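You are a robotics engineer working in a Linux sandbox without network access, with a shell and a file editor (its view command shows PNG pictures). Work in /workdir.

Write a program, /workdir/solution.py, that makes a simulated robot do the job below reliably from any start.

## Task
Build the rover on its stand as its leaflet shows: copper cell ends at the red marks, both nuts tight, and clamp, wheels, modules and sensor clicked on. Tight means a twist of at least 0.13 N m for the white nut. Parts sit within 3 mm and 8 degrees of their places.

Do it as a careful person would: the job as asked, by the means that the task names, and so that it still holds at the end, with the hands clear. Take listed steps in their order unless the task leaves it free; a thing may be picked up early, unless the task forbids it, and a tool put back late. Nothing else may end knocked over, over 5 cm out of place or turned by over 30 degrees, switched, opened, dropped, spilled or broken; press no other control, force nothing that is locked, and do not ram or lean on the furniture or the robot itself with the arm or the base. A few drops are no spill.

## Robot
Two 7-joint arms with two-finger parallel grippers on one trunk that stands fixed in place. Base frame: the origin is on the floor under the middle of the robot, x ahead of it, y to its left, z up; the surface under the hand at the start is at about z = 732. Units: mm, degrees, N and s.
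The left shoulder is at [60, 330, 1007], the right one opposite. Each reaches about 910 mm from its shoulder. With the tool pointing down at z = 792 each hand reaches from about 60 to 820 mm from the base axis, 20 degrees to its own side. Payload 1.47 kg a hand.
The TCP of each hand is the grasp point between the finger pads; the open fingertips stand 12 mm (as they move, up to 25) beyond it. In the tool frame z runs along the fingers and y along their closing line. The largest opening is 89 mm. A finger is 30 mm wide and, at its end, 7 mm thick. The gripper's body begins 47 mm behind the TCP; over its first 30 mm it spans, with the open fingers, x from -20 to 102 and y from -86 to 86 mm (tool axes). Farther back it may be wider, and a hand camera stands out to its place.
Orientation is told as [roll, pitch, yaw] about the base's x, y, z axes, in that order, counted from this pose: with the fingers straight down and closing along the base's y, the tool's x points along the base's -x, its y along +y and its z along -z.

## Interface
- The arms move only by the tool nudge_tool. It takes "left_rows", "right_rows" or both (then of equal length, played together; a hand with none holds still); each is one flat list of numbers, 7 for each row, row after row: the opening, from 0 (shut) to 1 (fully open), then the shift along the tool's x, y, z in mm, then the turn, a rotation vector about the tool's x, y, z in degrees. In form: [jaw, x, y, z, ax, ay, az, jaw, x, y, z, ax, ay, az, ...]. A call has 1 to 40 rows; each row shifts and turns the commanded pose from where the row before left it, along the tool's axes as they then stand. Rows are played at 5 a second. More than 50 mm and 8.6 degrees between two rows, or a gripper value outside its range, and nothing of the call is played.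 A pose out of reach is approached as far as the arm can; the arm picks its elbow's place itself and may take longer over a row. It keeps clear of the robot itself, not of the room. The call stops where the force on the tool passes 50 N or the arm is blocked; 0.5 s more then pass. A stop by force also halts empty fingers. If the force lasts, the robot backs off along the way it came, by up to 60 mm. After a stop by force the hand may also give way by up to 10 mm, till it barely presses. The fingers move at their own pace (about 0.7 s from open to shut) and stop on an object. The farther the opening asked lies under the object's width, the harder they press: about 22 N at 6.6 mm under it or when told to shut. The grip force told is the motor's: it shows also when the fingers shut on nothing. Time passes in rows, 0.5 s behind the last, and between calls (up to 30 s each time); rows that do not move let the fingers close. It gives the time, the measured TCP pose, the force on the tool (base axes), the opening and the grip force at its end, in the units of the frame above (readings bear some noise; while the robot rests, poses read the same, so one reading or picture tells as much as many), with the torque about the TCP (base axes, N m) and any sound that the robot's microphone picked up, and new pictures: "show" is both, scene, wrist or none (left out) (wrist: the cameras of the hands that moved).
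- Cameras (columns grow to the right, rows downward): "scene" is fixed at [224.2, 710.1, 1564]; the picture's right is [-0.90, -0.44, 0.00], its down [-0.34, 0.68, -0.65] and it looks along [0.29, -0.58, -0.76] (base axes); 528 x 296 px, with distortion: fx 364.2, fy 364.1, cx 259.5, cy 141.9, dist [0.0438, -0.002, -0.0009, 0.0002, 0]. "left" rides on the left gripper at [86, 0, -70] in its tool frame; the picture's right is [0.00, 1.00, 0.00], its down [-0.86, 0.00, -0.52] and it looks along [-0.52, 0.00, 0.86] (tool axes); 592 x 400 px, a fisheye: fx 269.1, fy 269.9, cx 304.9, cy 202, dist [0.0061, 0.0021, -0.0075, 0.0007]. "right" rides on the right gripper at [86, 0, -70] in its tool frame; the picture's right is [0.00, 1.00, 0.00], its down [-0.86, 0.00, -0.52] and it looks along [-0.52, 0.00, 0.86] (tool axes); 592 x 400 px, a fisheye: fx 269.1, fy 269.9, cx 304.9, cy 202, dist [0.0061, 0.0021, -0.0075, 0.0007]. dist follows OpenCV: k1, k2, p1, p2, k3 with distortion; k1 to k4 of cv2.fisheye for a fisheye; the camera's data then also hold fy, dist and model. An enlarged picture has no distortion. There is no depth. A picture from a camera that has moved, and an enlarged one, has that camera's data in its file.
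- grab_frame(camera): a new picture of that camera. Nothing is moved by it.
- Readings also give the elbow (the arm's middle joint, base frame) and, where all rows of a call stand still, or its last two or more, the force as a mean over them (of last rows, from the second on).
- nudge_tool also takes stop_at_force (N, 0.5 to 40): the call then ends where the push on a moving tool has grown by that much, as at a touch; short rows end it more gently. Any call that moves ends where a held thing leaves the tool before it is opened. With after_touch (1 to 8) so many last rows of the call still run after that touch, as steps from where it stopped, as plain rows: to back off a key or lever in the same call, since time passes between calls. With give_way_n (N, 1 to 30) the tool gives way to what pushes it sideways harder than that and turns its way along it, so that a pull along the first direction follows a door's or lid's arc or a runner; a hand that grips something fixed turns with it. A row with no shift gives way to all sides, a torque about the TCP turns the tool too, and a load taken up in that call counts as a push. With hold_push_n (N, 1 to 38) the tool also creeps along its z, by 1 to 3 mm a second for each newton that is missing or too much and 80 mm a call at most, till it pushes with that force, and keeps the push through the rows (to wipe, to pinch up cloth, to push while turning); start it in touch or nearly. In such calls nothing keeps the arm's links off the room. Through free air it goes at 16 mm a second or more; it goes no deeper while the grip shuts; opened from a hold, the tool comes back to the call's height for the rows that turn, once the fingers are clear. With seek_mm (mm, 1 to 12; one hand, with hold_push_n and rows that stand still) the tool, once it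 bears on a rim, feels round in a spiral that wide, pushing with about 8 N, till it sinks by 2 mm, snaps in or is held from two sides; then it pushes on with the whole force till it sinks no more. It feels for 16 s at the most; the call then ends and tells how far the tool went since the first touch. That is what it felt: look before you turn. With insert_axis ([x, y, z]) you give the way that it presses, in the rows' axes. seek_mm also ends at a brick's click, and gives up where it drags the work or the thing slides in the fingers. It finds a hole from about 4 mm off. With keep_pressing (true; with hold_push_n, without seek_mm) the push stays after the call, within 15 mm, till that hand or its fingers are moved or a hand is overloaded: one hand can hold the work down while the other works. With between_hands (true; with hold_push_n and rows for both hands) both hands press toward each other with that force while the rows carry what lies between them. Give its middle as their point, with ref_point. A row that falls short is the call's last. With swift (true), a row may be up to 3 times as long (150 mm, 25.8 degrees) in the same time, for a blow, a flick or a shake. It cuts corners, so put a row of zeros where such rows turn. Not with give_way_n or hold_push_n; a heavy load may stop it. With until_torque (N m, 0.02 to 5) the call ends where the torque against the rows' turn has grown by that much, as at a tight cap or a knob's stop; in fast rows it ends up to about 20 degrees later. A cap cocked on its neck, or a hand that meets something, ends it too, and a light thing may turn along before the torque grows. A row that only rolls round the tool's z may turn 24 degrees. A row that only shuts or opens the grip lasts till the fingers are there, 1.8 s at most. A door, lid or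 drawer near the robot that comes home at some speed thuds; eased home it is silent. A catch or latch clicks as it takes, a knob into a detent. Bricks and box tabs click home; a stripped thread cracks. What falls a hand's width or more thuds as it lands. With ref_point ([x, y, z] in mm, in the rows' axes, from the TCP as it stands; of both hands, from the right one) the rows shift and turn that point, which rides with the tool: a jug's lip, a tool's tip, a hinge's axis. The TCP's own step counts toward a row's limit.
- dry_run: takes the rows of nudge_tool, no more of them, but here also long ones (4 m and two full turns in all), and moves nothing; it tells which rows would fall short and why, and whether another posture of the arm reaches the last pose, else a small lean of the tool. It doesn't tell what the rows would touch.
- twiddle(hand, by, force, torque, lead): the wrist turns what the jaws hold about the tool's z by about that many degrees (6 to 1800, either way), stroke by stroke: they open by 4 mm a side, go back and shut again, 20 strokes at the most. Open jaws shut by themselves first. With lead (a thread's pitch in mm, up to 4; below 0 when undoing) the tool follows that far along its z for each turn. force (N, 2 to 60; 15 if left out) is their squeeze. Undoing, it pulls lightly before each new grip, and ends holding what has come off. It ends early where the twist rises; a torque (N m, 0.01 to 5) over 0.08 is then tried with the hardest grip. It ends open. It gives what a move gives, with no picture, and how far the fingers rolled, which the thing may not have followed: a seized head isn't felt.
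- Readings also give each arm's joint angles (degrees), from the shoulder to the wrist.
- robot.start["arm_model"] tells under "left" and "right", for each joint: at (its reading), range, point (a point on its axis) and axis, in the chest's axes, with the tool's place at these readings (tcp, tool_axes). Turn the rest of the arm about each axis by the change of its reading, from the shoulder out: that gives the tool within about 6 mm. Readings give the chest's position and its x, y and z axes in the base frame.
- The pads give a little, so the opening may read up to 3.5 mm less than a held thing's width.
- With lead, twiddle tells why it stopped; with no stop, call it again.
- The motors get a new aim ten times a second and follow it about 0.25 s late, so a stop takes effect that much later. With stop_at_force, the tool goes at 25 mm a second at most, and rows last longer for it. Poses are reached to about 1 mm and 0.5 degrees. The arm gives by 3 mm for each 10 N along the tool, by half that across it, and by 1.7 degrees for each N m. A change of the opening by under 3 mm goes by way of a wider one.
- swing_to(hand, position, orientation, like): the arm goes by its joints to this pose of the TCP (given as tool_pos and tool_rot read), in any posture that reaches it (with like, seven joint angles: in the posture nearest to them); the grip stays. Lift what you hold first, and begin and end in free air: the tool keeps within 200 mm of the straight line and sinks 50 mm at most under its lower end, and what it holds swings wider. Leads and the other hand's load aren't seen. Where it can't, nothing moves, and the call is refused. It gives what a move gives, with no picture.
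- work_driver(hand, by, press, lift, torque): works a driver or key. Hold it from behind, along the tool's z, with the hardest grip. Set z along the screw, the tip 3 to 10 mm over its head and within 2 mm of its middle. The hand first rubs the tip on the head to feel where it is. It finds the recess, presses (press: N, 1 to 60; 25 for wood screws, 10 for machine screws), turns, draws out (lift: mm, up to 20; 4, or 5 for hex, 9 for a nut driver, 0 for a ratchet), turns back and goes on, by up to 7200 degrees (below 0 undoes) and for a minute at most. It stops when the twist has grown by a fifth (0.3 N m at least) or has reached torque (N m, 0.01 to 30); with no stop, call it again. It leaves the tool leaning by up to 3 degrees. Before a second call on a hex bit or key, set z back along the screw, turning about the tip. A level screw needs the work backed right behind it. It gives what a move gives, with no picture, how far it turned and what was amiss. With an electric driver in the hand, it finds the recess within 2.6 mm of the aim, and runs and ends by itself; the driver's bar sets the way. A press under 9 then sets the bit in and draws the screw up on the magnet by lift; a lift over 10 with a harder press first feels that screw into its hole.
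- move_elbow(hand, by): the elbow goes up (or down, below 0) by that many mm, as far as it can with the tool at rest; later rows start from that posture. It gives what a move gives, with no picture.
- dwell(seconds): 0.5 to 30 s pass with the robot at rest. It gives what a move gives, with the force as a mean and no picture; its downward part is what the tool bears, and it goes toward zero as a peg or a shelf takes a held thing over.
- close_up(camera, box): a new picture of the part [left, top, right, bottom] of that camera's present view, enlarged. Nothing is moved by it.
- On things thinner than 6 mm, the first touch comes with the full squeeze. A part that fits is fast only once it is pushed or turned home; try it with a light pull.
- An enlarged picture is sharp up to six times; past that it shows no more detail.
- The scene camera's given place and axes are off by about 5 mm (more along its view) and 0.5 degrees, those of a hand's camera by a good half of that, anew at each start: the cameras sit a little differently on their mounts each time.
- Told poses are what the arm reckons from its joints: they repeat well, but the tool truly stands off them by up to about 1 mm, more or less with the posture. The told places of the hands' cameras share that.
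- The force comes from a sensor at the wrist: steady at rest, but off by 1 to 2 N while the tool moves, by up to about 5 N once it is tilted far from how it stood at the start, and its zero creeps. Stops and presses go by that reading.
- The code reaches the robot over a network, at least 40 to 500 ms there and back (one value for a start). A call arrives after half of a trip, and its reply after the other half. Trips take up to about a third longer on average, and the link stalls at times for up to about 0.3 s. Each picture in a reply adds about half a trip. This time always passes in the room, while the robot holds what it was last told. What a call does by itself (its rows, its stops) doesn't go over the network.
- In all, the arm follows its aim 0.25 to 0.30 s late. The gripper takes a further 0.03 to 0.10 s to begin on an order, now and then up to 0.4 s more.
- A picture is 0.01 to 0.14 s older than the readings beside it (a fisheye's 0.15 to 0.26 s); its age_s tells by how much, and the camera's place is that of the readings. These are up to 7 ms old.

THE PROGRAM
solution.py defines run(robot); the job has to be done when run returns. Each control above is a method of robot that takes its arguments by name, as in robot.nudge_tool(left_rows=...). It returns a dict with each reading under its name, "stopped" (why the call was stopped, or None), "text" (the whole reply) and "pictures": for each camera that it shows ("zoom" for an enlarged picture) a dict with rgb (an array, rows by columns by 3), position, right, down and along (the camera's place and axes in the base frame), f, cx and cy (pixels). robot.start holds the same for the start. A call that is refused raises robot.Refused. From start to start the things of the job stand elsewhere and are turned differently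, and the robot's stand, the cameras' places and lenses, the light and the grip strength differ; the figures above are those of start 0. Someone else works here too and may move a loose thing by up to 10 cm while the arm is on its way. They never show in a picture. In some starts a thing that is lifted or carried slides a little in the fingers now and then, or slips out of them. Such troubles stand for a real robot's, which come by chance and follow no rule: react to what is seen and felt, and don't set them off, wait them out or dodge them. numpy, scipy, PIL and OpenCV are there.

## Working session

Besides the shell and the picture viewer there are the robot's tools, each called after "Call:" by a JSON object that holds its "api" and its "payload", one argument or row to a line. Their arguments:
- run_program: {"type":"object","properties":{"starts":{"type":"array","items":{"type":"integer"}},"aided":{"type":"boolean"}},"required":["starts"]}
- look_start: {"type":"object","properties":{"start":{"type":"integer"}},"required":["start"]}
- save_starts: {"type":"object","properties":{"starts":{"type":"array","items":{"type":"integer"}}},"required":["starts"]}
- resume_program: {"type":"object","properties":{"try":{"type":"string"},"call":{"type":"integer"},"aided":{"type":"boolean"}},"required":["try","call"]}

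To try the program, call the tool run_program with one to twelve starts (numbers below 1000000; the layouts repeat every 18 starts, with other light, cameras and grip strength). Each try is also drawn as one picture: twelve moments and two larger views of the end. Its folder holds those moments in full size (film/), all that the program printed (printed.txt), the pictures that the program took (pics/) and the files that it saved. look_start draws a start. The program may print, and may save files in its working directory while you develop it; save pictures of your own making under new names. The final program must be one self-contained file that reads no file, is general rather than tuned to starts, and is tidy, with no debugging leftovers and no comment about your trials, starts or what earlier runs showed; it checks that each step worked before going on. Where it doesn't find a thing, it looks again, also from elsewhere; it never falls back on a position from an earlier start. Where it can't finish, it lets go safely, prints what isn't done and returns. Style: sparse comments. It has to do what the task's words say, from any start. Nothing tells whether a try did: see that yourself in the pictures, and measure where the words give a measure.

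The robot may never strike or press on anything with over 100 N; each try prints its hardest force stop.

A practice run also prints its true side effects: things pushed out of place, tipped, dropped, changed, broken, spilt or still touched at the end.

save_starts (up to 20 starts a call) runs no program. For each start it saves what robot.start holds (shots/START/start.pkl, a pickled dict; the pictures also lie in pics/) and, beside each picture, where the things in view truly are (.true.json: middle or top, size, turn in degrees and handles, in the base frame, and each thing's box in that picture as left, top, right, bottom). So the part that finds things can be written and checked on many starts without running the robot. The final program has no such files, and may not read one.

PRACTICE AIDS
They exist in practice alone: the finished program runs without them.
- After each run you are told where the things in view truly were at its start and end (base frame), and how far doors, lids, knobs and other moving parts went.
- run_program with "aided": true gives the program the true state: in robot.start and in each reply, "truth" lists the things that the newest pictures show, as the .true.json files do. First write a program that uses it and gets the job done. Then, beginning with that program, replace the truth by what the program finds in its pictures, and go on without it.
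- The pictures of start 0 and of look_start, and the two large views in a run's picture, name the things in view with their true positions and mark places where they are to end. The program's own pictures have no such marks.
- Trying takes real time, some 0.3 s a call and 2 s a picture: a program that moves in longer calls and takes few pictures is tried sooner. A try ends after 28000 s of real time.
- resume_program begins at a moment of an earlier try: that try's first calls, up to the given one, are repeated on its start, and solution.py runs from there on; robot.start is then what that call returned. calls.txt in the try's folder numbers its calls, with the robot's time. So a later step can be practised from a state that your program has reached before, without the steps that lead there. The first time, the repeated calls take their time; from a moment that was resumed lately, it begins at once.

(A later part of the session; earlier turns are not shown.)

```bash
cd /workdir; cat src/e_arm.py src/f_hand.py src/g_room.py src/h_eyes.py
```

```text
# ---------------------------------------------------------------- the arms

OPEN = 88.7
STILL = [0.0] * 6
CAMERA = frame((86, 0, -70), np.array([[0, -0.855, -0.519], [1, 0, 0], [0, -0.519, 0.855]]))


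class Trouble(Exception):
    """A step went wrong in a way that looking again may mend."""


class Kinematics:
    def __init__(self, model, chest):
        self.points = apply(chest, model["point"])
        self.axes = unit(np.array(model["axis"]) @ chest[:3, :3].T)
        self.at = np.array(model["at"], float)
        self.low, self.high = np.array(model["range"], float).T
        self.tool = chest @ frame(model["tcp"], np.array(model["tool_axes"], float).T)
        self.shoulder = self.points[0]
        self.span = np.linalg.norm(np.diff(self.points[[0, 3, 4]], axis=0), axis=1).sum()

    def forward(self, q):
        R, t = np.tile(np.eye(3), (len(q), 1, 1)), np.zeros((len(q), 3))
        points, axes = [], []
        for k in range(7):
            points.append(R @ self.points[k] + t)
            axes.append(R @ self.axes[k])
            R = R @ turn((q[:, k:k + 1] - self.at[k]) * self.axes[k])
            t = points[-1] - R @ self.points[k]
        return R @ self.tool[:3, 3] + t, R @ self.tool[:3, :3], np.stack(points, 1), np.stack(axes, 1)

    def solve(self, poses):
        """Elbow-up postures for tool poses, with a cost for each that is infinite out of reach."""
        poses = np.array(poses).reshape(-1, 4, 4)
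        out = poses[:, :3, 3] - 247 * poses[:, :3, 2] - self.shoulder
        bearing = np.degrees(np.arctan2(out[:, 1], out[:, 0]))
        rest = np.tile([0.0, 10, 0, 110, 0, 60, 0], (len(poses), 1))
        rest[:, 0] = bearing * self.axes[0, 2]
        _, R, _, axes = self.forward(rest)
        swing = Rotation.from_matrix(poses[:, :3, :3] @ R.transpose(0, 2, 1)).as_quat()
        roll = 2 * np.degrees(np.arctan2((swing[:, :3] * axes[:, 6]).sum(1), swing[:, 3]))
        rest[:, 6] = (roll + 180) % 360 - 180
        q, weight = rest.copy(), np.array([1, 0.3, 1, 0.3, 1, 0.3, 0.0])
        for step in range(45):
            q = np.clip(q, self.low + 10, self.high - 10)
            t, R, points, axes = self.forward(q)
            error = np.hstack([(poses[:, :3, 3] - t) / 4, turn_of(poses[:, :3, :3] @ R.transpose(0, 2, 1))])
            J = np.concatenate([np.radians(np.cross(axes, t[:, None] - points)) / 4, axes], 2)
            stiff = 0.01 + 50 * ((q < self.low + 10.01) | (q > self.high - 10.01))
            pull = 0.01 * weight * (rest - q) * 0.3 * (step < 30)
            move = np.linalg.solve(J @ J.transpose(0, 2, 1) + stiff[:, :, None] * np.eye(7),
                                   J @ error[:, :, None] + pull[:, :, None])[:, :, 0]
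            q = q + move * np.minimum(1, 20 / np.abs(move).max(1, keepdims=True).clip(1e-9))
        slack = self.span - np.linalg.norm(points[:, 4] - self.shoulder, axis=1)
        margin = np.minimum(q - self.low, self.high - q).min(1)
        cost = np.maximum(35 - margin, 0) / 15 + np.maximum(40 - slack, 0) / 15
        fine = (np.abs(error).max(1) < 0.5) & (slack > 6) & (points[:, 3, 2] > self.shoulder[2] - 20)
        return q, np.where(fine, cost, np.inf)


def tip_depth(gap):
    """How far the fingertips stand beyond the TCP at an opening."""
    return np.sqrt(52.5 ** 2 - (gap / 2 - 10) ** 2) - 27.7


def fingers(gap):
    shape, tip, g = Shape(), tip_depth(gap), gap / 2
    for s in (-1, 1):
        shape.box(both(15), (s * g, s * (g + 6.7)), (tip - 38, tip), DARK)
        shape.box(both(8), (s * (g + 6), s * (g + 13.2)), (tip - 40, tip - 8), DARK)
        shape.box(both(12.5), (s * (g + 2), s * (g + 20)), (-75, tip - 39), DARK)
        shape.box(both(8), (s * (g + 15), s * (g + 34)), (-80, tip - 50), DARK)
        shape.box(both(6), (s * (g + 25), s * (g + 52 - 0.11 * gap)), (-90, tip - 60), DARK)
    return shape.box((-22, 27), both(52), (-110, -45), DARK)


@lru_cache(None)
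def hand_points(gap):
    """Points on the fingertips and on the rest of the hand, in the tool's frame."""
    boxes = fingers(gap).bounds()
    body = Shape().box((73, 109), both(20), (-98, -62), DARK).box((27, 80), both(15), (-125, -90), DARK)
    body.box((-55, -30), both(14), (-115, -80), DARK).box(both(38), both(42), (-290, -125), DARK)
    return surface(boxes[0:2] + boxes[5:7], 5.0), surface(boxes[2:5] + boxes[7:] + body.bounds(), 14.0)


class Link:
    """The robot and its latest readings."""

    def __init__(self, robot):
        self.robot, self.readings = robot, dict(robot.start)

    def call(self, control, **arguments):
        try:
            reply = getattr(self.robot, control)(**arguments)
        except self.robot.Refused as refusal:
            raise Trouble(f"{control} was refused: {refusal}") from refusal
        if "time_s" in reply:
            self.readings = reply
        return reply


class Hand:
    """An arm with its gripper and camera. aim is the pose that it was last told to hold."""

    def __init__(self, link, name, side):
        self.link, self.name, self.side = link, name, side
        start = link.readings
        chest = frame(start["chest position"], np.array(start["chest axes"]).T)
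        self.arm = Kinematics(start["arm_model"][name], chest)
        self.lens = {k: v for k, v in start["pictures"][name].items() if k != "rgb"}
        self.size = np.array(start["pictures"][name]["rgb"].shape[1::-1])
        self.aim, self.opening = self.pose, OPEN
        self.mount, self.balance, self.chassis = np.eye(4), np.float32([1.04, 1, 0.92]), None

    def reading(self, what):
        return np.array(self.link.readings[f"{self.name}_{what}"], float)

    @property
    def pose(self):
        return frame(self.reading("tool_pos"), Rotation.from_euler("xyz", self.reading("tool_rot"), degrees=True).as_matrix() @ DOWN)

    @property
    def gap(self):
        return float(self.reading("finger_gap"))

    def rows(self, path, step):
        rows, here = [], self.aim
        for goal in path:
            shift, swing = goal[:3, 3] - here[:3, 3], turn_of(here[:3, :3].T @ goal[:3, :3])
            n = int(max(1, np.ceil(np.linalg.norm(shift) / step), np.ceil(np.linalg.norm(swing) / 8.0)))
            rows += [[*((here[:3, :3] @ turn(swing * k / n)).T @ shift / n), *(swing / n)] for k in range(n)]
            here = goal
        return rows

    def play(self, rows, **options):
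        jaw = float(np.clip(self.opening / OPEN, 0, 1))
        for k in range(0, len(rows), 40):
            flat = [float(v) for row in rows[k:k + 40] for v in (jaw, *row)]
            reply = self.link.call("nudge_tool", **{self.name + "_rows": flat}, **options)
            if reply["stopped"]:
                break
        if reply["stopped"] or "hold_push_n" in options or "give_way_n" in options:
            self.aim = self.pose
        return reply

    def move(self, *path, step=40.0, **options):
        reply = self.play(self.rows(path, step) + [STILL], **options)
        if not reply["stopped"]:
            self.aim = path[-1]
        return reply

    def reach(self, *path, step=40.0):
        """A move through free air that has to arrive."""
        for _ in range(2):
            stopped = self.move(*path, step=step)["stopped"]
            shift, swing = apart(self.pose, path[-1])
            if shift < 2.5 and swing < 1.2:
                return
            self.aim, path = self.pose, path[-1:]
            if stopped or shift > 15:
                break
        raise Trouble(f"the {self.name} hand did not arrive ({stopped})")

    def set_opening(self, opening):
        self.opening = opening
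        return self.play([STILL])

    def swing(self, goal):
        angles = Rotation.from_matrix(goal[:3, :3] @ DOWN).as_euler("xyz", degrees=True)
        self.link.call("swing_to", hand=self.name, position=goal[:3, 3].tolist(), orientation=angles.tolist(), like=self.arm.solve(goal)[0][0].tolist())
        self.aim = goal if apart(goal, self.pose)[0] < 2.5 else self.pose

    def sweep(self, start, goal):
        """Poses from start to goal, turning the way round that the wrist allows."""
        def bearing(T):
            return heading(T[:3, 3] - 247 * T[:3, 2] - self.arm.shoulder)

        (yaw, tilt), (end_yaw, end_tilt) = split_yaw(start), split_yaw(goal)
        roll = self.arm.solve(goal)[0][0, 6] - self.reading("joint angles")[6] + bearing(goal) - bearing(start)
        by = (end_yaw - yaw - roll + 180) % 360 - 180 + roll
        n = int(max(np.linalg.norm(goal[:3, 3] - start[:3, 3]) / 38, np.hypot(by, np.linalg.norm(end_tilt - tilt)) / 7.5)) + 1
        return [frame(start[:3, 3] + s * (goal - start)[:3, 3], turn(Z * (yaw + s * by)) @ turn(tilt + s * (end_tilt - tilt)) @ DOWN)
                for s in np.linspace(0, 1, n + 1)]

    def view(self, picture):
        told = told_camera(picture)
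        view = View(picture, told @ self.mount, self.balance)
        view.told, view.tool = told, told @ inverse(CAMERA)
        view.covers = [(fingers(self.gap), view.tool)]
        return view

    def look(self, points=None):
        """The whole picture, or an enlargement that takes in the points."""
        if points is None:
            return self.view(self.link.call("grab_frame", camera=self.name)["pictures"][self.name])
        uv = project(self.lens, self.pose @ CAMERA @ self.mount, np.array(points, float))
        half = np.clip(np.ptp(uv, axis=0).max() / 2 + 4, 42, 160)
        u, v = np.clip((uv.min(0) + uv.max(0)) / 2, half, self.size - 1 - half)
        box = [int(round(c)) for c in (u - half, v - half, u + half, v + half)]
        return self.view(self.link.call("close_up", camera=self.name, box=box)["pictures"]["zoom"])

    def command(self, view, goal):
        """What to tell the arm so that the tool, placed as in the view, comes to the goal."""
        return moved(self.aim, twist_between(view.tool, goal))


def sighting(target, yaw, lean, distance):
    """A tool pose whose camera looks at the target from a distance."""
    axes = hand_axes(yaw, lean)
    return frame(target - distance * axes @ CAMERA[:3, 2] - axes @ CAMERA[:3, 3], axes)


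def backed(tool, by):
    return shifted(tool, -by * tool[:3, 2])


# ---------------------------------------------------------------- what stands on the table

def convex(mask):
    hull = cv2.convexHull(cv2.findNonZero(np.uint8(mask)))
    return cv2.fillConvexPoly(np.zeros(mask.shape, np.uint8), hull, 1) > 0


def largest(mask):
    labels, _ = ndimage.label(ndimage.binary_opening(mask, iterations=2))
    return labels == np.argmax(np.bincount(labels.ravel())[1:]) + 1


class Room:
    """The table round the chassis: where the mat is bare, and how high the things off the mat may stand.

    Behind the mat they lean back like the leaflet; beside it they count as tall as a bottle."""

    STEP = 2.0

    def __init__(self, plan):
        self.points, self.floor = plan.points, plan.points[0, 0, 2]
        self.mat = convex(largest(plan.tints[MAT] > 0.5))
        self.bare = ndimage.binary_closing(plan.tints[MAT] > 0.5) & self.mat
        top = plan.tints[TABLE] > 0.5
        runs = [ndimage.label(top.mean(axis) > 0.15)[0] for axis in (1, 0)]
        self.table = np.outer(*(run == run[len(run) // 2] for run in runs))
        wood = top & (plan.tints[MAT] < 0.5)
        foreign = ndimage.binary_erosion(self.table, iterations=5) & ~wood & ~ndimage.binary_dilation(self.mat, iterations=2)
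        foreign = ndimage.binary_opening(foreign, iterations=2)
        behind = self.points[..., 0] > self.points[self.mat][:, 0].max() + 10
        slope = 15 + 1.9 * self.STEP * ndimage.distance_transform_edt(ndimage.binary_closing(foreign, iterations=3))
        self.heights = np.float32(np.where(behind, slope, 95) * foreign)

    def cells(self, points):
        index = np.rint((points[..., :2] - self.points[0, 0, :2]) / self.STEP).astype(int)
        return tuple(np.clip(index[..., k], 0, self.mat.shape[k] - 1) for k in (0, 1))

    def draw(self, shape, pose):
        """The grid window under a shape, and the shape's height in it."""
        window = tuple(slice(max(i.min() - 7, 0), i.max() + 8) for i in self.cells(apply(pose, shape.corners())))
        points, back = self.points[window].reshape(-1, 3), inverse(pose)
        first = shape.cast(apply(back, points + 400 * Z), apply(back, points), 0.5)[0]
        return window, np.maximum(400 * (1 - first), 0).reshape(self.mat[window].shape)

    def forget(self, shape, pose, bare):
        """Takes a known thing out of what was seen, so that it counts no more once it has been moved."""
        window, heights = self.draw(shape, pose)
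        under = ndimage.binary_dilation(heights > 0, iterations=5)
        self.heights[window][under] = 0
        if bare:
            self.bare[window] |= under & self.mat[window]


class Obstacles:
    """Height maps of the room and some shapes, widened by a tight, a near and a far margin."""

    def __init__(self, room, things):
        self.room, heights = room, room.heights.copy()
        for shape, pose in things:
            window, top = room.draw(shape, pose)
            heights[window] = np.maximum(heights[window], top)
        rough = np.maximum(heights, np.float32(room.mat & ~room.bare) * 9)
        self.tight, self.near, self.far = (room.floor + cv2.dilate(source, cv2.getStructuringElement(cv2.MORPH_ELLIPSE, (n, n)))
                                           for source, n in ((heights, 3), (rough, 7), (rough, 17)))

    def gaps(self, poses, points, *maps):
        poses = np.float32(poses).reshape(-1, 4, 4)
        placed = np.float32(points) @ poses[:, :3, :3].transpose(0, 2, 1) + poses[:, None, :3, 3]
        cells = self.room.cells(placed)
        return [(placed[..., 2] - heights[cells]).min(1) for heights in maps]

    def cost(self, poses, gap):
        """How cramped the hand is at each pose; infinite where it would touch."""
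        tips, body = hand_points(round(gap))
        tight, near = self.gaps(poses, tips, self.tight, self.near)
        close, far = self.gaps(poses, body, self.near, self.far)
        return np.where((tight > 0.3) & (close > 3), ramp(near, 0.3, -3) + 1.5 * ramp(far, 15, -5), np.inf)

    def clear(self, poses, gap, load):
        return self.gaps(poses, np.vstack([*hand_points(round(gap)), load]), self.far)[0].min() > 10


# ---------------------------------------------------------------- finding things

def fit_chassis(view, pose, rough):
    if rough:
        pose = Fit(CHASSIS, pose, [view], freedoms(x=4, y=4, c=0.7, z=4, a=1, b=1)).pose
    return Fit(CHASSIS, pose, [view], freedoms(view.camera[:3, :3], x=0.7, y=0.7, z=3 if rough else 1, a=1, b=1, c=1))


def calibrate(hand, views, pose):
    """Finds how the camera sits on the hand, and where the chassis is by this arm's reckoning."""
    for rough in (True, False):
        fits = [fit_chassis(view, pose, rough) for view in views]
        seen = [(view.told, inverse(view.camera) @ fit.pose,
                 np.linalg.cholesky(np.linalg.inv(np.linalg.inv(fit.information + 1e-6 * np.eye(6)) + np.diag([0.09] * 3 + [0.004] * 3))).T)
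                for view, fit in zip(views, fits) if fit.quality > 0.42]
        if len(seen) < 3:
            raise Trouble(f"the {hand.name} camera did not make out the chassis")

        def misfit(x):
            mount, chassis = frame(x[:3], turn(x[3:6])), moved(pose, x[6:])
            return np.concatenate([weight @ twist_between(chassis, told @ mount @ found) for told, found, weight in seen]
                                  + [x[:6] / (3, 3, 5, 0.4, 0.4, 0.4)])

        x = least_squares(misfit, np.zeros(12), loss="soft_l1").x
        hand.mount, pose = frame(x[:3], turn(x[3:6])), moved(pose, x[6:])
        for view in views:
            view.camera = view.told @ hand.mount
    hand.chassis = pose


def balance_on_mat(hand, view, chassis):
    a = np.radians(np.arange(0, 360, 2))
    ring = apply(chassis, np.stack(np.broadcast_arrays(np.outer([120, 130, 140, 150], np.cos(a)), np.outer([75, 85, 95, 105], np.sin(a)), -STAND), -1))
    colours = view.sample(ring)[view.shows(ring)]
    colours = colours[classify(colours)[TABLE] > 0.3]
    if len(colours) > 40:
        cast = np.median(colours / colours[:, 1:2], 0) / MAT_COLOUR
        hand.balance = np.float32(hand.balance * cast / cast[1])


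def headings(kind, axes):
    """The turns about the vertical that have to be tried to match a part lying with these axes."""
    if kind.spin is not None and abs(axes[2] @ kind.spin) > 0.9:
        return np.zeros(1)
    full = 180 if len(kind.twins) == 2 and abs(axes[2, 2]) > 0.9 else 360
    return np.arange(0, full, np.clip(380 / kind.radius, 5, 15))


def spot_kind(plan, kind, axes, floor, count, allowed):
    """The best few places of a kind of part in a plan, with their scores."""
    middle = plan.points[len(plan.points) // 2, plan.points.shape[1] // 2]
    poses = [kind.resting(turn(Z * yaw) @ axes, np.r_[middle[:2], floor]) for yaw in headings(kind, axes)]
    scores, which = plan.match(kind.shape, poses)
    scores, found = scores * allowed, []
    for _ in range(count):
        at = np.unravel_index(scores.argmax(), scores.shape)
        found.append((float(scores[at]), shifted(poses[which[at]], plan.points[at] - middle)))
        local = apply(inverse(found[-1][1]), plan.points + (0, 0, apply(found[-1][1], kind.middle)[2] - middle[2]))
        lo, hi = kind.shape.extent()
        scores[((local > lo - 6) & (local < hi + 6)).all(-1)] = 0
    return found


def colour_match(kind, pose, view, radius, others, turns=(0,)):
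    """For each turn, the best score of a part's colours near a pose in one view, and the pose there."""
    middle = apply(pose, kind.middle)
    plan = Plan([view], middle, 1.3 * kind.radius + radius + 8, max(0.8, kind.radius / 24, view.pixel_size(middle[None])), others)
    near, found = np.linalg.norm(plan.points - middle, axis=-1) <= radius, []
    for by in turns:
        start = turned(pose, Z * by, middle)
        scores = plan.match(kind.shape, [start])[0] * near
        at = np.unravel_index(scores.argmax(), scores.shape)
        found.append((float(scores[at]), shifted(start, plan.points[at] - middle)))
    return found


def loose_freedoms(kind, pose, view, lateral, depth, yaw, tilt):
    """Freedoms of a lying part: across the line of sight and in yaw first, then along that line and in tilt."""
    sight = unit(apply(pose, kind.middle) - view.eye)
    right = unit(np.cross(sight, view.camera[:3, 1]))
    across = freedoms(np.column_stack([right, np.cross(sight, right), sight]), x=lateral, y=lateral, z=depth)
    turns = freedoms(c=yaw, a=tilt, b=tilt)
    if kind.spin is not None:
        axis = pose[:3, :3] @ kind.spin
        turns[:, 3:] -= np.outer(turns[:, 3:] @ axis, axis)
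    return np.vstack([across[:2], turns[:1], across[2:], turns[1:]])


def fit_near(kind, pose, view, others):
    return Fit(kind.shape, pose, [view], loose_freedoms(kind, pose, view, 1.2, 4, 90 / kind.radius + 1, 3), others)


def fit_loose(kind, pose, view, others):
    """A lying part's colour score and fit in a close view. Turns and tilts are tried, as it may lie on something."""
    turns = headings(kind, pose[:3, :3])
    found = colour_match(kind, pose, view, 11, others, turns)
    scores = np.array([score for score, _ in found])
    peaks = [k for k in np.argsort(-scores) if scores[k] >= max(scores[k - 1], scores[(k + 1) % len(scores)], 0.8 * scores.max())]
    best = max((fit_near(kind, found[k][1], view, others) for k in peaks[:3]), key=lambda fit: fit.quality)
    if best.quality < 0.55 or kind is DECK:
        start, middle = best.pose, apply(best.pose, kind.middle)
        for axis, by in itertools.product((start[:3, k] for k in range(3) if abs(start[2, k]) < 0.7), (-14, -7, 7, 14)):
            if abs(by) * np.abs(np.cross(apply(start, kind.corners) - middle, axis)[:, 2]).max() < 650:
                best = max(best, fit_near(kind, turned(start, axis * by, middle), view, others), key=lambda fit: fit.quality)
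    return scores.max(), max(best, fit_near(kind, best.pose, view, others), key=lambda fit: fit.quality)


def laid_flat(kind, fit, view, others, floor):
    """The fit again with the part flat on the table, if the picture bears that out."""
    pose, middle = fit.pose, apply(fit.pose, kind.middle)
    if kind.spin is not None and abs(pose[2, :3] @ kind.spin) < 0.7:
        axis = pose[:3, :3] @ kind.spin
        axes = onto(axis, unit(axis * (1, 1, 0))) @ pose[:3, :3]
    else:
        axes = onto(pose[:3, :3] @ np.round(pose[2, :3]), Z) @ pose[:3, :3]
    flat = kind.resting(axes, np.r_[middle[:2], floor])
    rise = apply(flat, kind.middle)[2] - middle[2]
    if abs(rise) > 2.8 or apart(flat, pose)[1] > 4:
        return fit
    flat = shifted(flat, (view.eye - middle) * (1, 1, 0) * rise / (view.eye - middle)[2])
    free = freedoms(x=1, y=1, z=0.12, a=0.15, b=0.15, c=1 if len(headings(kind, axes)) > 1 else 1e-3)
    again = Fit(kind.shape, flat, [view], free, others, search=False)
    return again if again.quality > fit.quality - 0.06 else fit
```

```bash
cd /workdir; cat src/i_bench.py src/j_plan.py; cat dev/lib.py dev/t11.py
```

```text
# ---------------------------------------------------------------- getting about and looking

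NO_LOAD = np.zeros((0, 3))


class Lost(Trouble):
    """A part is not where it was thought to be."""

    def __init__(self, part, why):
        super().__init__(f"the {part.kind.name} {why}")
        self.part = part


def box_points(shape, pose, margin):
    lo, hi = shape.extent()
    return apply(pose, list(itertools.product(*zip(lo - margin, hi + margin))))


class Bench:
    """What is known of the table, and the moves that keep clear of it."""

    def __init__(self, robot):
        self.link = Link(robot)
        self.hands = [Hand(self.link, "left", 1), Hand(self.link, "right", -1)]
        self.hand, self.room, self.parts, self.ruled_out = None, None, [], []

    @property
    def chassis(self):
        return self.hand.chassis

    def loose(self, kind=None):
        return [part for part in self.parts if part.fitted is None and kind in (None, part.kind)]

    def assembly(self, without=None):
        return [(CHASSIS, self.chassis)] + [(part.kind.shape, self.chassis @ part.fitted) for part in self.parts
                                            if part.fitted is not None and part is not without]

    def things(self, without=None):
        return self.assembly(without) + [(part.kind.shape, part.pose) for part in self.loose() if part is not without]

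    def neighbours(self, part):
        return [(shape, pose) for shape, pose in self.things(part)
                if shape is CHASSIS or np.linalg.norm(pose[:2, 3] - part.middle[:2]) < part.kind.radius + 100]

    def obstacles(self, without=None):
        return Obstacles(self.room, self.things(without))

    def rest_pose(self, hand):
        return frame((380, hand.side * 420, 1050), hand_axes(hand.side * 120))

    def use(self, hand):
        if self.hand not in (None, hand):
            self.park()
        self.hand = hand

    def park(self):
        hand = self.hand
        hand.opening = OPEN
        hand.reach(shifted(hand.aim, Z * max(0, 930 - hand.aim[2, 3])))
        hand.reach(*hand.sweep(hand.aim, self.rest_pose(hand)))
        if np.abs(hand.reading("joint angles") - hand.arm.solve(hand.aim)[0][0]).max() > 25:
            hand.swing(self.rest_pose(hand))

    def travel(self, goal, held=None, grip=None):
        """Up, across and down, as low as is clear. grip is the tool's pose on the held part."""
        hand = self.hand
        load = NO_LOAD if held is None else apply(inverse(grip), held.kind.points)
        obstacles = self.room and self.obstacles(held)
        for level in min(hand.aim[2, 3], goal[2, 3]) + np.arange(0, 200, 20):
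            path = hand.sweep(*(shifted(T, Z * max(0, level - T[2, 3])) for T in (hand.aim, goal)))
            if not obstacles or obstacles.clear(path, max(hand.opening, hand.gap), load):
                break
        hand.reach(*path, goal, step=40.0 if held is None else 30.0)

    def viewpoints(self, hand, target, distance, yaws):
        """Tool poses that look at a target, with their costs."""
        leans = np.tile([-12, 0, 12, 25, 40], len(yaws))
        poses = np.array([sighting(target, yaw, lean, distance) for yaw, lean in zip(np.repeat(yaws, 5), leans)])
        return poses, hand.arm.solve(poses)[1] + np.abs(leans) / 25 + 0.7 * (leans == 25)

    def look_from_above(self, target, distance, yaw, part=None):
        hand, offsets = self.hand, np.arange(-180, 180, 30)
        poses, cost = self.viewpoints(hand, target, distance, yaw + offsets)
        cost += np.abs(np.repeat(offsets, 5)) / 90
        if self.room:
            cost += self.obstacles().cost(poses, OPEN)
        if part is not None:
            corners, eyes = apply(part.pose, part.kind.corners[::5]), (poses @ CAMERA)[:, :3, 3]
            for shape, pose in self.neighbours(part):
                back = inverse(pose)
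                first = shape.cast(apply(back, np.repeat(eyes, len(corners), 0)), apply(back, np.tile(corners, (len(eyes), 1))))[0]
                cost += 4 * (first < 0.99).reshape(len(eyes), -1).mean(1)
        if not np.isfinite(cost.min()):
            raise Trouble(f"the {hand.name} hand cannot look there")
        self.travel(poses[cost.argmin()])

    def rough_chassis(self, views):
        plan = Plan(views, np.array([560.0, 0, TABLE_HEIGHT + STAND]), (330, 400), 4.0)
        middle = plan.points[len(plan.points) // 2, plan.points.shape[1] // 2]
        plate = Shape().box(both(90), both(45), (-4, 0), ORANGE)
        poses = [frame(middle, turn(Z * yaw)) for yaw in np.arange(0, 180, 5)]
        scores, which = plan.match(plate, poses)
        at = np.unravel_index(scores.argmax(), scores.shape)
        return shifted(poses[which[at]], plan.points[at] - middle) if scores[at] > 0.6 else None

    def find_chassis(self):
        views = [hand.view(self.link.readings["pictures"][hand.name]) for hand in self.hands]
        for hand in self.hands:
            hand.swing(self.rest_pose(hand))
        for spot in ((550, 0), (550, -200), (650, 100), None):
            pose = self.rough_chassis(views)
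            if pose is not None:
                return pose
            if spot is None:
                raise Trouble("the chassis was not found")
            self.use(self.hands[1])
            self.look_from_above(np.array([*spot, TABLE_HEIGHT]), 380, -150)
            views.append(self.hand.look())

    def get_bearings(self, pose):
        """Colour balance, camera mount and chassis pose for the hand in use."""
        hand, views = self.hand, []
        for yaw in (200, 135, 70, 10, 100):
            self.look_from_above(pose[:3, 3], 210, hand.side * yaw)
            if not views:
                wide = hand.look()
                balance_on_mat(hand, wide, pose)
            views.append(hand.look(box_points(CHASSIS, pose, 2)))
        starts = [pose @ frame(axes=turn(Z * (flip + by))) for flip in (0, 180) for by in (-2, 0, 2)]
        calibrate(hand, views, max((fit_chassis(views[1], start, True) for start in starts), key=lambda fit: fit.quality).pose)

    def scan(self, twist=0):
        """Whole pictures of this hand's half of the table."""
        views = []
        for dx, dy in ((-110, 70), (-110, 240), (90, 240), (90, 70)):
            target = self.chassis[:3, 3] + (dx, self.hand.side * dy, -STAND)
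            self.look_from_above(target, 320, self.hand.side * 165 + twist)
            views.append(self.hand.look())
        return views

    def survey(self):
        pose, views = self.find_chassis(), []
        for hand in reversed(self.hands):
            self.use(hand)
            self.get_bearings(pose)
            pose = hand.chassis
            views += self.scan()
        self.room = Room(Plan(views, pose[:3, 3] - Z * STAND, (400, 520), Room.STEP))
        self.search(views)
        for part in self.parts:
            self.room.forget(part.kind.shape, part.pose, part.kind.rest == 0)

    def search(self, views):
        """Looks in the views for the parts that are unaccounted for."""
        plan = Plan(views, self.chassis[:3, 3] + (0, 0, 12 - STAND), (260, 380), 2.0)
        allowed = ndimage.binary_erosion(self.room.table[self.room.cells(plan.points)], iterations=2)
        plan.tints *= allowed
        for thing in self.things():
            plan.erase(*thing)
        for kind in KINDS:
            missing = kind.count - sum(part.kind is kind for part in self.parts)
            free = allowed & plan.seen
            for other, spot in self.ruled_out:
                if other is kind:
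                    free &= np.linalg.norm(plan.points[..., :2] - spot[:2], axis=-1) > 12
            for score, pose in spot_kind(plan, kind, np.eye(3), self.room.floor + kind.rest, missing, free) if missing else ():
                if score > 0.42:
                    self.parts.append(Part(kind, pose))
                    plan.erase(kind.shape, pose)

    def inspect(self, part, yaw):
        """A close look at a loose part, which settles its pose."""
        kind = part.kind
        self.hand.opening = OPEN
        self.look_from_above(part.middle, 150 + 0.6 * kind.radius, yaw, part)
        view, others = self.hand.look(box_points(kind.shape, part.pose, 9)), self.neighbours(part)
        score, fit = fit_loose(kind, part.pose, view, others)
        if score < 0.42 or fit.quality < 0.48:
            raise Lost(part, "is not where it was")
        part.pose = kind.upright(laid_flat(kind, fit, view, others, self.chassis[2, 3] - STAND).pose)


# ---------------------------------------------------------------- choosing grips

class Grasp:
    """A way to take a part: pose is the part's pose as the grip needs it, grip the tool's pose on the part."""

    def __init__(self, cost, hand, pose, grip, width, opening, goal=None):
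        self.cost, self.hand, self.pose, self.grip = cost, hand, pose, grip
        self.width, self.opening, self.goal = width, opening, goal


def reach_cost(hand, tools):
    tools = np.array(tools)
    raised = tools.copy()
    raised[:, 2, 3] += 70
    cost = hand.arm.solve(np.concatenate([tools, raised]))[1]
    return cost.reshape(2, -1).max(0) + np.maximum(-hand.side * tools[:, 1, 3] - 60, 0) / 150


def room_to_open(obstacles, tools, width):
    """The cost of each tool pose and the opening for it: wide where there is room."""
    openings = np.minimum([width + 13, width + 7], OPEN)
    costs = np.array([obstacles.cost(tools, opening) + 0.4 * k for k, opening in enumerate(openings)])
    shut = obstacles.cost(tools, width)
    return costs.min(0) + np.where(np.isfinite(shut), 0, np.inf), openings[costs.argmin(0)]


def pinch_grip(kind, pinch, axes, ups):
    """The tool pose with these axes that gets most pad on the part and keeps the tips off the table below each of ups."""
    _, width, middle, half = pinch
    face = np.array(list(itertools.product(*(np.linspace(-h, h, 7 if h else 1) for h in half)))) @ axes
    slide, depth = (grid.ravel() for grid in np.meshgrid(np.arange(-12, 13.0), np.arange(-8, 11, 0.5)))
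    covered = ramp(15 - np.abs(face[:, 0] - slide[:, None]), 1, 4) * ramp(depth[:, None] - face[:, 2], 0.5, 3)
    score = covered.mean(1) - 0.006 * np.abs(slide) - 0.003 * np.abs(depth - 4)
    tips = middle + slide[:, None] * axes[:, 0] + depth[:, None] * axes[:, 2]
    for up in ups:
        score[tips @ up - 15 * abs(axes[:, 0] @ up) < (kind.corners @ up).min() + 2.2] = -1
    return frame(tips[score.argmax()] - axes[:, 2] * tip_depth(width), axes), score.max()


class Planner(Bench):
    def switching(self, hand):
        return 0.0 if hand is self.hand else 0.8

    def seat_of(self, job):
        return self.chassis @ (job.seat if job.base is None else job.base.part.fitted @ job.seat)

    def fitting_grasp(self, job, part, pose, hands):
        """The best grasp that takes a part from a pose straight to its seat."""
        options = [(pose @ twin, grip, width, handicap) for twin in part.kind.twins for grip, width, handicap in job.grips]
        options = [option for option in options if (option[0] @ option[1])[2, 2] < -0.85]
        if not options:
            return None
        picks, puts = np.array([(start @ grip, self.seat_of(job) @ grip) for start, grip, _, _ in options]).transpose(1, 0, 2, 3)
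        cost = np.array([handicap for *_, handicap in options]) + np.degrees(np.arccos(np.minimum(-picks[:, 2, 2], 1))) / 20
        widths, openings = np.array([width for _, _, width, _ in options]), np.zeros(len(options))
        around = self.obstacles(part)
        beside = Obstacles(self.room, [(other.kind.shape, other.pose) for other in self.loose() if other is not part])
        for width in set(widths):
            at = widths == width
            cramped, openings[at] = room_to_open(around, picks[at], width)
            cost[at] += cramped + beside.cost(puts[at], width + 6)
        order = [k for k in np.argsort(cost)[:40] if np.isfinite(cost[k])]
        found = []
        for hand in hands if order else ():
            total = cost[order] + reach_cost(hand, [*picks[order], *puts[order]]).reshape(2, -1).sum(0) + self.switching(hand)
            k = order[total.argmin()]
            found += [Grasp(total.min(), hand, *options[k][:3], openings[k])] * bool(np.isfinite(total.min()))
        return min(found, key=lambda grasp: grasp.cost, default=None)

    def turning_grasps(self, part, up, hands):
        """Grasps that can set a part down with its direction up pointing upward, the best one of each grip."""
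        kind, around, found = part.kind, self.obstacles(part), []
        for pinch, sign, lean in itertools.product(kind.pinches, (1, -1), np.arange(-30, 66, 7.5)):
            closing, width = sign * pinch[0], pinch[1]
            poses = [pose for pose in (part.pose @ twin for twin in kind.twins) if abs(pose[2, :3] @ closing) < 0.25]
            if kind.spin is not None and abs(kind.spin @ closing) > 0.9 and poses:
                poses = [max(poses, key=lambda pose: pose[2, :3] @ up)]
            if abs(up @ closing) > 0.25:
                continue
            groups = {}
            for pose in poses:
                groups.setdefault(tuple(np.round(pose[2, :3] * 2)), []).append(pose)
            for group in groups.values():
                now = group[0][2, :3]
                down = -unit(now - closing * (now @ closing))
                axes = turn(closing * lean) @ np.column_stack([np.cross(closing, down), closing, down])
                end_lean = np.degrees(np.arctan2(axes[:, 0] @ up, -axes[:, 2] @ up))
                if not -31 < end_lean < 68:
                    continue
                grip, hold = pinch_grip(kind, pinch, axes, (now, up))
                picks = np.array(group) @ grip
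                cost, openings = room_to_open(around, picks, width)
                cost += (abs(lean) + abs(end_lean)) / 40 + 2 * (1 - hold)
                for hand in hands if hold > 0.12 and np.isfinite(cost.min()) else ():
                    total = cost + reach_cost(hand, picks) + self.switching(hand)
                    k = total.argmin()
                    found += [Grasp(total[k], hand, group[k], grip, width, openings[k])] * bool(np.isfinite(total[k]))
        return sorted(found, key=lambda grasp: grasp.cost)

    def free_spots(self, part, around):
        room = self.room
        free = room.bare & (around.tight < room.floor + 1)
        space = ndimage.distance_transform_edt(free) * room.STEP
        spots = room.points[::10, ::10][space[::10, ::10] > part.kind.radius + 5]
        return spots, ramp(space[room.cells(spots)] - part.kind.radius, 30, 5)

    def moving_grasp(self, part, up, hands, after):
        """A grasp and a free place for it to lay a part down. after(pose) tells what going on from there would cost."""
        kind, around, ranked = part.kind, self.obstacles(part), []
        spots, cramped = self.free_spots(part, around)
        cramped += np.linalg.norm(spots[:, :2] - part.middle[:2], axis=1) / 400 + np.maximum(spots[:, 0] - 600, 0) / 150
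        keep = np.argsort(cramped)[:40]
        if not len(keep):
            return None
        goals = np.array([kind.resting(turn(Z * yaw) @ onto(up, Z), spots[k]) for k in keep for yaw in range(0, 360, 30)])
        for grasp in self.turning_grasps(part, up, hands)[:4]:
            puts = goals @ grasp.grip
            cost = np.repeat(cramped[keep], 12) + around.cost(puts, min(grasp.width + 13, OPEN))
            order = [k for k in np.argsort(cost)[:150] if np.isfinite(cost[k])]
            if order:
                cost = grasp.cost + cost[order] + reach_cost(grasp.hand, puts[order])
                ranked += [(cost[k], grasp, goals[order[k]]) for k in np.argsort(cost)[:12] if np.isfinite(cost[k])]
        best = None
        for cost, grasp, goal in sorted(ranked, key=lambda option: option[0]):
            if best is not None and cost > best.cost - 1:
                break
            cost += after(goal)
            if cost < (np.inf if best is None else best.cost):
                best = Grasp(cost, grasp.hand, grasp.pose, grasp.grip, grasp.width, grasp.opening, goal)
        return best

    def next_grasp(self, job, part, hands):
        """The grasp that fits a part, or else one that lays it down so that it can be fitted."""
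        def onward(pose):
            grasp = self.fitting_grasp(job, part, part.kind.upright(pose), self.hands)
            return np.inf if grasp is None else grasp.cost / 2

        return (self.fitting_grasp(job, part, part.pose, hands)
                or self.moving_grasp(part, job.seat[2, :3], hands, onward))
import pickle, sys, time, glob, os
os.environ['OMP_NUM_THREADS']='1'
for f in sorted(glob.glob('/workdir/src/*.py')): exec(compile(open(f).read(),f,'exec'))
np.set_printoptions(precision=2,suppress=True,linewidth=170)
def L(f): return pickle.load(open(f,'rb'))
STARTS=(1,3,4,5,7,8,13,14,15,17)
def D(s): return L(f'/workdir/runs/007_start{s}/data.pkl')
def mkview(p,mount=np.eye(4)):
    told=told_camera(p); v=View(p,told@mount); v.told=told; v.tool=told@inverse(CAMERA)
    if 'gap' in p: v.covers=[(fingers(p['gap']),v.tool)]
    return v
def draw(view, items, name=None, step=0.7,size=None):
    im=(255*np.clip(view.image/np.percentile(view.image,99.5),0,1)**0.7).astype(np.uint8)[:,:,::-1].copy()
    for k,(s,T) in enumerate(items):
        p,t,n=visible_edges(s,T,view,step,[it for j,it in enumerate(items) if j!=k])
        for u,v in view.project(p): cv2.circle(im,(int(round(u*16)),int(round(v*16))),10,(0,255,0),-1,cv2.LINE_AA,4)
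    if size: im=cv2.resize(im,None,fx=size/im.shape[1],fy=size/im.shape[1],interpolation=cv2.INTER_AREA)
    if name: cv2.imwrite(name,im)
    return im
def montage(ims,cols,name='/tmp/a.png'):
    ims=list(ims); H=max(i.shape[0] for i in ims); W=max(i.shape[1] for i in ims)
    ims=[cv2.copyMakeBorder(i,0,H-i.shape[0],0,W-i.shape[1],0) for i in ims]
    while len(ims)%cols: ims.append(ims[0]*0)
    cv2.imwrite(name,np.vstack([np.hstack(ims[i:i+cols]) for i in range(0,len(ims),cols)]))
def label(im,t): cv2.putText(im,str(t),(3,14),0,0.45,(0,255,255),1); return im
NAMES={'gear motor':'motor','battery holder':'holder','dry cell':'cell','deck board':'deck','motor clamp':'clamp','rover wheel':'wheel','white nut':'nut','driver module':'driver','controller module':'controller','range sensor':'sensor'}
SH={k.name:k.shape for k in KINDS}; KD={k.name:k for k in KINDS}
def truth_pose(t):
    k=NAMES[t['name']]; lo,hi=SH[k].extent()
    return frame(t['centre'],turn(Z*t['yaw']))@frame(-(lo+hi)/2)
BAL=np.float32([1.04,1,0.92])
def balance_of(p,mount,C):
    v=View(p,told_camera(p)@mount,BAL); a=np.radians(np.arange(0,360,2))
    P=C+np.stack([np.outer([75,85,95,105],np.cos(a)),np.outer([120,130,140,150],np.sin(a)),np.full((4,180),-26.)],-1)
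    c=v.sample(P)[v.shows(P)]; c=c[classify(c)[TABLE]>.3]; c=np.median(c/c[:,1:2],0)/MAT_COLOUR
    return np.float32(BAL*c/c[1])
def mkview(p,mount=np.eye(4),bal=BAL):
    told=told_camera(p); v=View(p,told@mount,bal); v.told=told; v.tool=told@inverse(CAMERA)
    if 'gap' in p: v.covers=[(fingers(p['gap']),v.tool)]
    return v
PAL=np.float32([(120,130,130),(90,130,170),(0,0,0),(255,255,255),(160,120,120),(0,120,255),(0,80,160),(0,0,255),(0,255,255),(0,200,0),(200,200,0),(255,60,0),(255,0,160)])
def paint(t):
    t=t*np.float32([1,.8,1,1,.35,1,.99,1,1,1,1,1,1]).reshape(-1,*[1]*(t.ndim-1))
    return np.uint8(np.where(t.max(0)[...,None]>.3,PAL[t.argmax(0)],(80,0,80)))
exec(open('/workdir/dev/lib.py').read())
M=L('dev/mounts.pkl'); B=L('dev/balances.pkl')
class Rb: pass
def offline(s,cls):
    d=D(s); r=Rb(); r.start=L(f'shots/{s}/start.pkl'); b=cls(r)
    for h in b.hands: h.mount,h.chassis=M[s,h.name]; h.balance=B[s,h.name]
    b.hand=b.hands[0]; vs=[mkview(d[f'survey_{h}{k}'],M[s,h][0],B[s,h]) for h in ('left','right') for k in range(4)]
    b.room=Room(Plan(vs,b.chassis[:3,3]-Z*26,(400,520),2.)); b.search(vs)
    for p in b.parts: b.room.forget(p.kind.shape,p.pose,p.kind.rest==0)
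    return b,r
if __name__=='__main__':
  for s in map(int,sys.argv[1:]):
    b,r=offline(s,Planner); T=b.rough_chassis([h.view(r.start['pictures'][h.name]) for h in b.hands])
    print('start',s,b.chassis[:3,3],len(b.parts),'rough',T[:3,3],heading(T[:3,0]).round()); t0=time.time(); out=[]
    for job in leaflet():
        part=min(b.loose(job.kind),key=lambda p:np.linalg.norm(p.middle-b.chassis[:3,3]))
        for k in range(3):
            g=b.next_grasp(job,part,b.hands)
            if g is None: out.append(job.name+' NONE'); break
            b.hand=g.hand; lean=lambda T:np.degrees(np.arctan2(T[2,0],-T[2,2]))
            if g.goal is None: out.append('%s %s %.1f w%d'%(job.name,g.hand.name[0],g.cost,g.width)); break
            out.append('[%s %.1f lean %.0f>%.0f by %.0f]'%(g.hand.name[0],g.cost,lean(g.pose@g.grip),lean(g.goal@g.grip),np.linalg.norm(g.goal[:2,3]-g.pose[:2,3]))); part.pose=part.kind.upright(g.goal)
        part.fitted=inverse(b.chassis)@b.seat_of(job); job.part=part
    print('  ','; '.join(out),'%.1fs'%(time.time()-t0))
```

View /workdir/start0/pics/000_right.png

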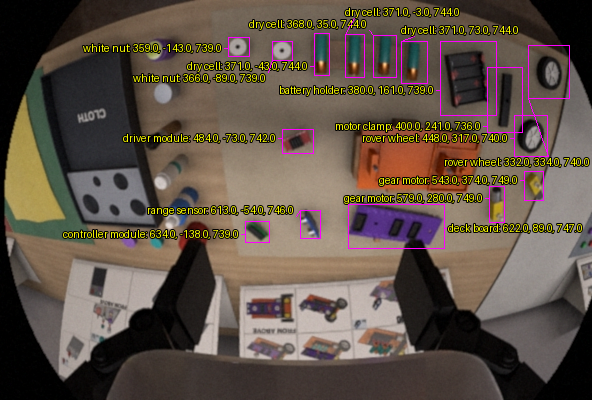

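```bash
cd /workdir; cat solution.py | head -60; ls runs runs/007_start1 dev; python3 -c "
import json;d=json.load(open('shots/1/pics/000_scene.true.json')) if __import__('os').path.exists('shots/1/pics/000_scene.true.json') else None
print(str(d)[:1500])"; ls shots/1 shots/1/pics
```

```text
"""Builds the rover kit on its stand. Parts are found by fitting solid models to hand-camera pictures."""
import itertools

import cv2
import numpy as np
from scipy import ndimage
from scipy.spatial.transform import Rotation

# ---------------------------------------------------------------- geometry (mm, degrees)

X, Y, Z = np.eye(3)
DOWN = np.diag([-1.0, 1.0, -1.0])


def unit(v):
    return v / np.maximum(np.linalg.norm(v, axis=-1, keepdims=True), 1e-9)


def turn(vector):
    return Rotation.from_rotvec(vector, degrees=True).as_matrix()


def turn_of(matrix):
    return Rotation.from_matrix(matrix).as_rotvec(degrees=True)


def frame(position=(0, 0, 0), axes=None):
    T = np.eye(4)
    T[:3, 3] = position
    if axes is not None:
        T[:3, :3] = axes
    return T


def inverse(T):
    return frame(-T[:3, :3].T @ T[:3, 3], T[:3, :3].T)


def apply(T, points):
    return np.asarray(points, float) @ T[:3, :3].T + T[:3, 3]


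def shifted(T, by):
    return frame(T[:3, 3] + by, T[:3, :3])


def turned(T, vector, about=None):
    about = T[:3, 3] if about is None else about
    R = turn(vector)
    return frame(about + R @ (T[:3, 3] - about), R @ T[:3, :3])


def apart(A, B):
    return np.linalg.norm(A[:3, 3] - B[:3, 3]), np.linalg.norm(turn_of(A[:3, :3].T @ B[:3, :3]))


def heading(v):
    return np.degrees(np.arctan2(v[1], v[0]))


dev:
balances.pkl
base.py
collect1.py
colours.npy
d1.py
d2.py
d3.py
d4.py
d5.py
dims.py
k1.py
k2.py
lib.py
mont.py
mountL0.pkl
mounts.pkl
ortho.py
poses.pkl
show.py
t1.py
t10.py
t11.py
t2.py
t3.py
t4.py
t5.py
t6.py
t7.py
t8.py
t9.py

runs:
002_start0
003_start0
004_start0
005_start0
005_start1
006_start3
007_start1
007_start13
007_start14
007_start15
007_start17
007_start3
007_start4
007_start5
007_start7
007_start8

runs/007_start1:
calls.txt
data.pkl
film
film.png
fine.txt
pics
printed.txt
solution.py
{'time_s': 0.0, 'things': [{'name': 'gear motor', 'centre': [676.0, 108.0, 749.0], 'size': [64.0, 22.0, 34.0], 'yaw': -23.0, 'tilt': 0, 'foot_top_z': [732.0, 765.0], 'box': [184, 179, 206, 198]}, {'name': 'gear motor', 'centre': [707.0, 184.0, 749.0], 'size': [64.0, 22.0, 34.0], 'yaw': 82.0, 'tilt': 0, 'foot_top_z': [732.0, 765.0], 'box': [161, 196, 182, 220]}, {'name': 'battery holder', 'centre': [484.0, -10.0, 739.0], 'size': [74.0, 58.0, 15.0], 'yaw': 151.0, 'tilt': 0, 'foot_top_z': [732.0, 746.0], 'box': [258, 157, 291, 186]}, {'name': 'dry cell', 'centre': [471.0, -77.0, 744.0], 'size': [14.0, 50.0, 14.0], 'yaw': -90.0, 'tilt': 8, 'foot_top_z': [736.0, 752.0], 'box': [276, 149, 293, 158]}, {'name': 'dry cell', 'centre': [471.0, -117.0, 744.0], 'size': [14.0, 50.0, 14.0], 'yaw': -90.0, 'tilt': 8, 'foot_top_z': [736.0, 752.0], 'box': [279, 140, 296, 148]}, {'name':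 'dry cell', 'centre': [483.0, -171.0, 746.0], 'size': [14.0, 50.0, 14.0], 'yaw': 178.0, 'tilt': 0, 'foot_top_z': [739.0, 753.0], 'box': [284, 123, 291, 138]}, {'name': 'dry cell', 'centre': [427.0, -212.0, 739.0], 'size': [14.0, 50.0, 14.0], 'yaw': 120.0, 'tilt': 0, 'foot_top_z': [732.0, 746.0], 'box': [300, 123, 313, 130]}, {'name': 'deck board', 'centre': [741.0, -100.0, 747.0], 'size': [154.0, 56.0, 10.0], 'yaw': -88.0, 'tilt': 7, 'foot_top_z': [732.0, 761.0], 'box': [183, 113, 218, 148]}, {'name': 'motor clamp', 'centre': [482.0, 78.0, 736.0], 'size': [16.0, 84.0, 9.0], 'yaw': -117.0, 'tilt': 0, 'foot_top_z'
shots/1:
pics
start.pkl

shots/1/pics:
000_left.json
000_left.png
000_left.true.json
000_right.json
000_right.png
000_right.true.json
000_scene.json
000_scene.png
000_scene.true.json
```

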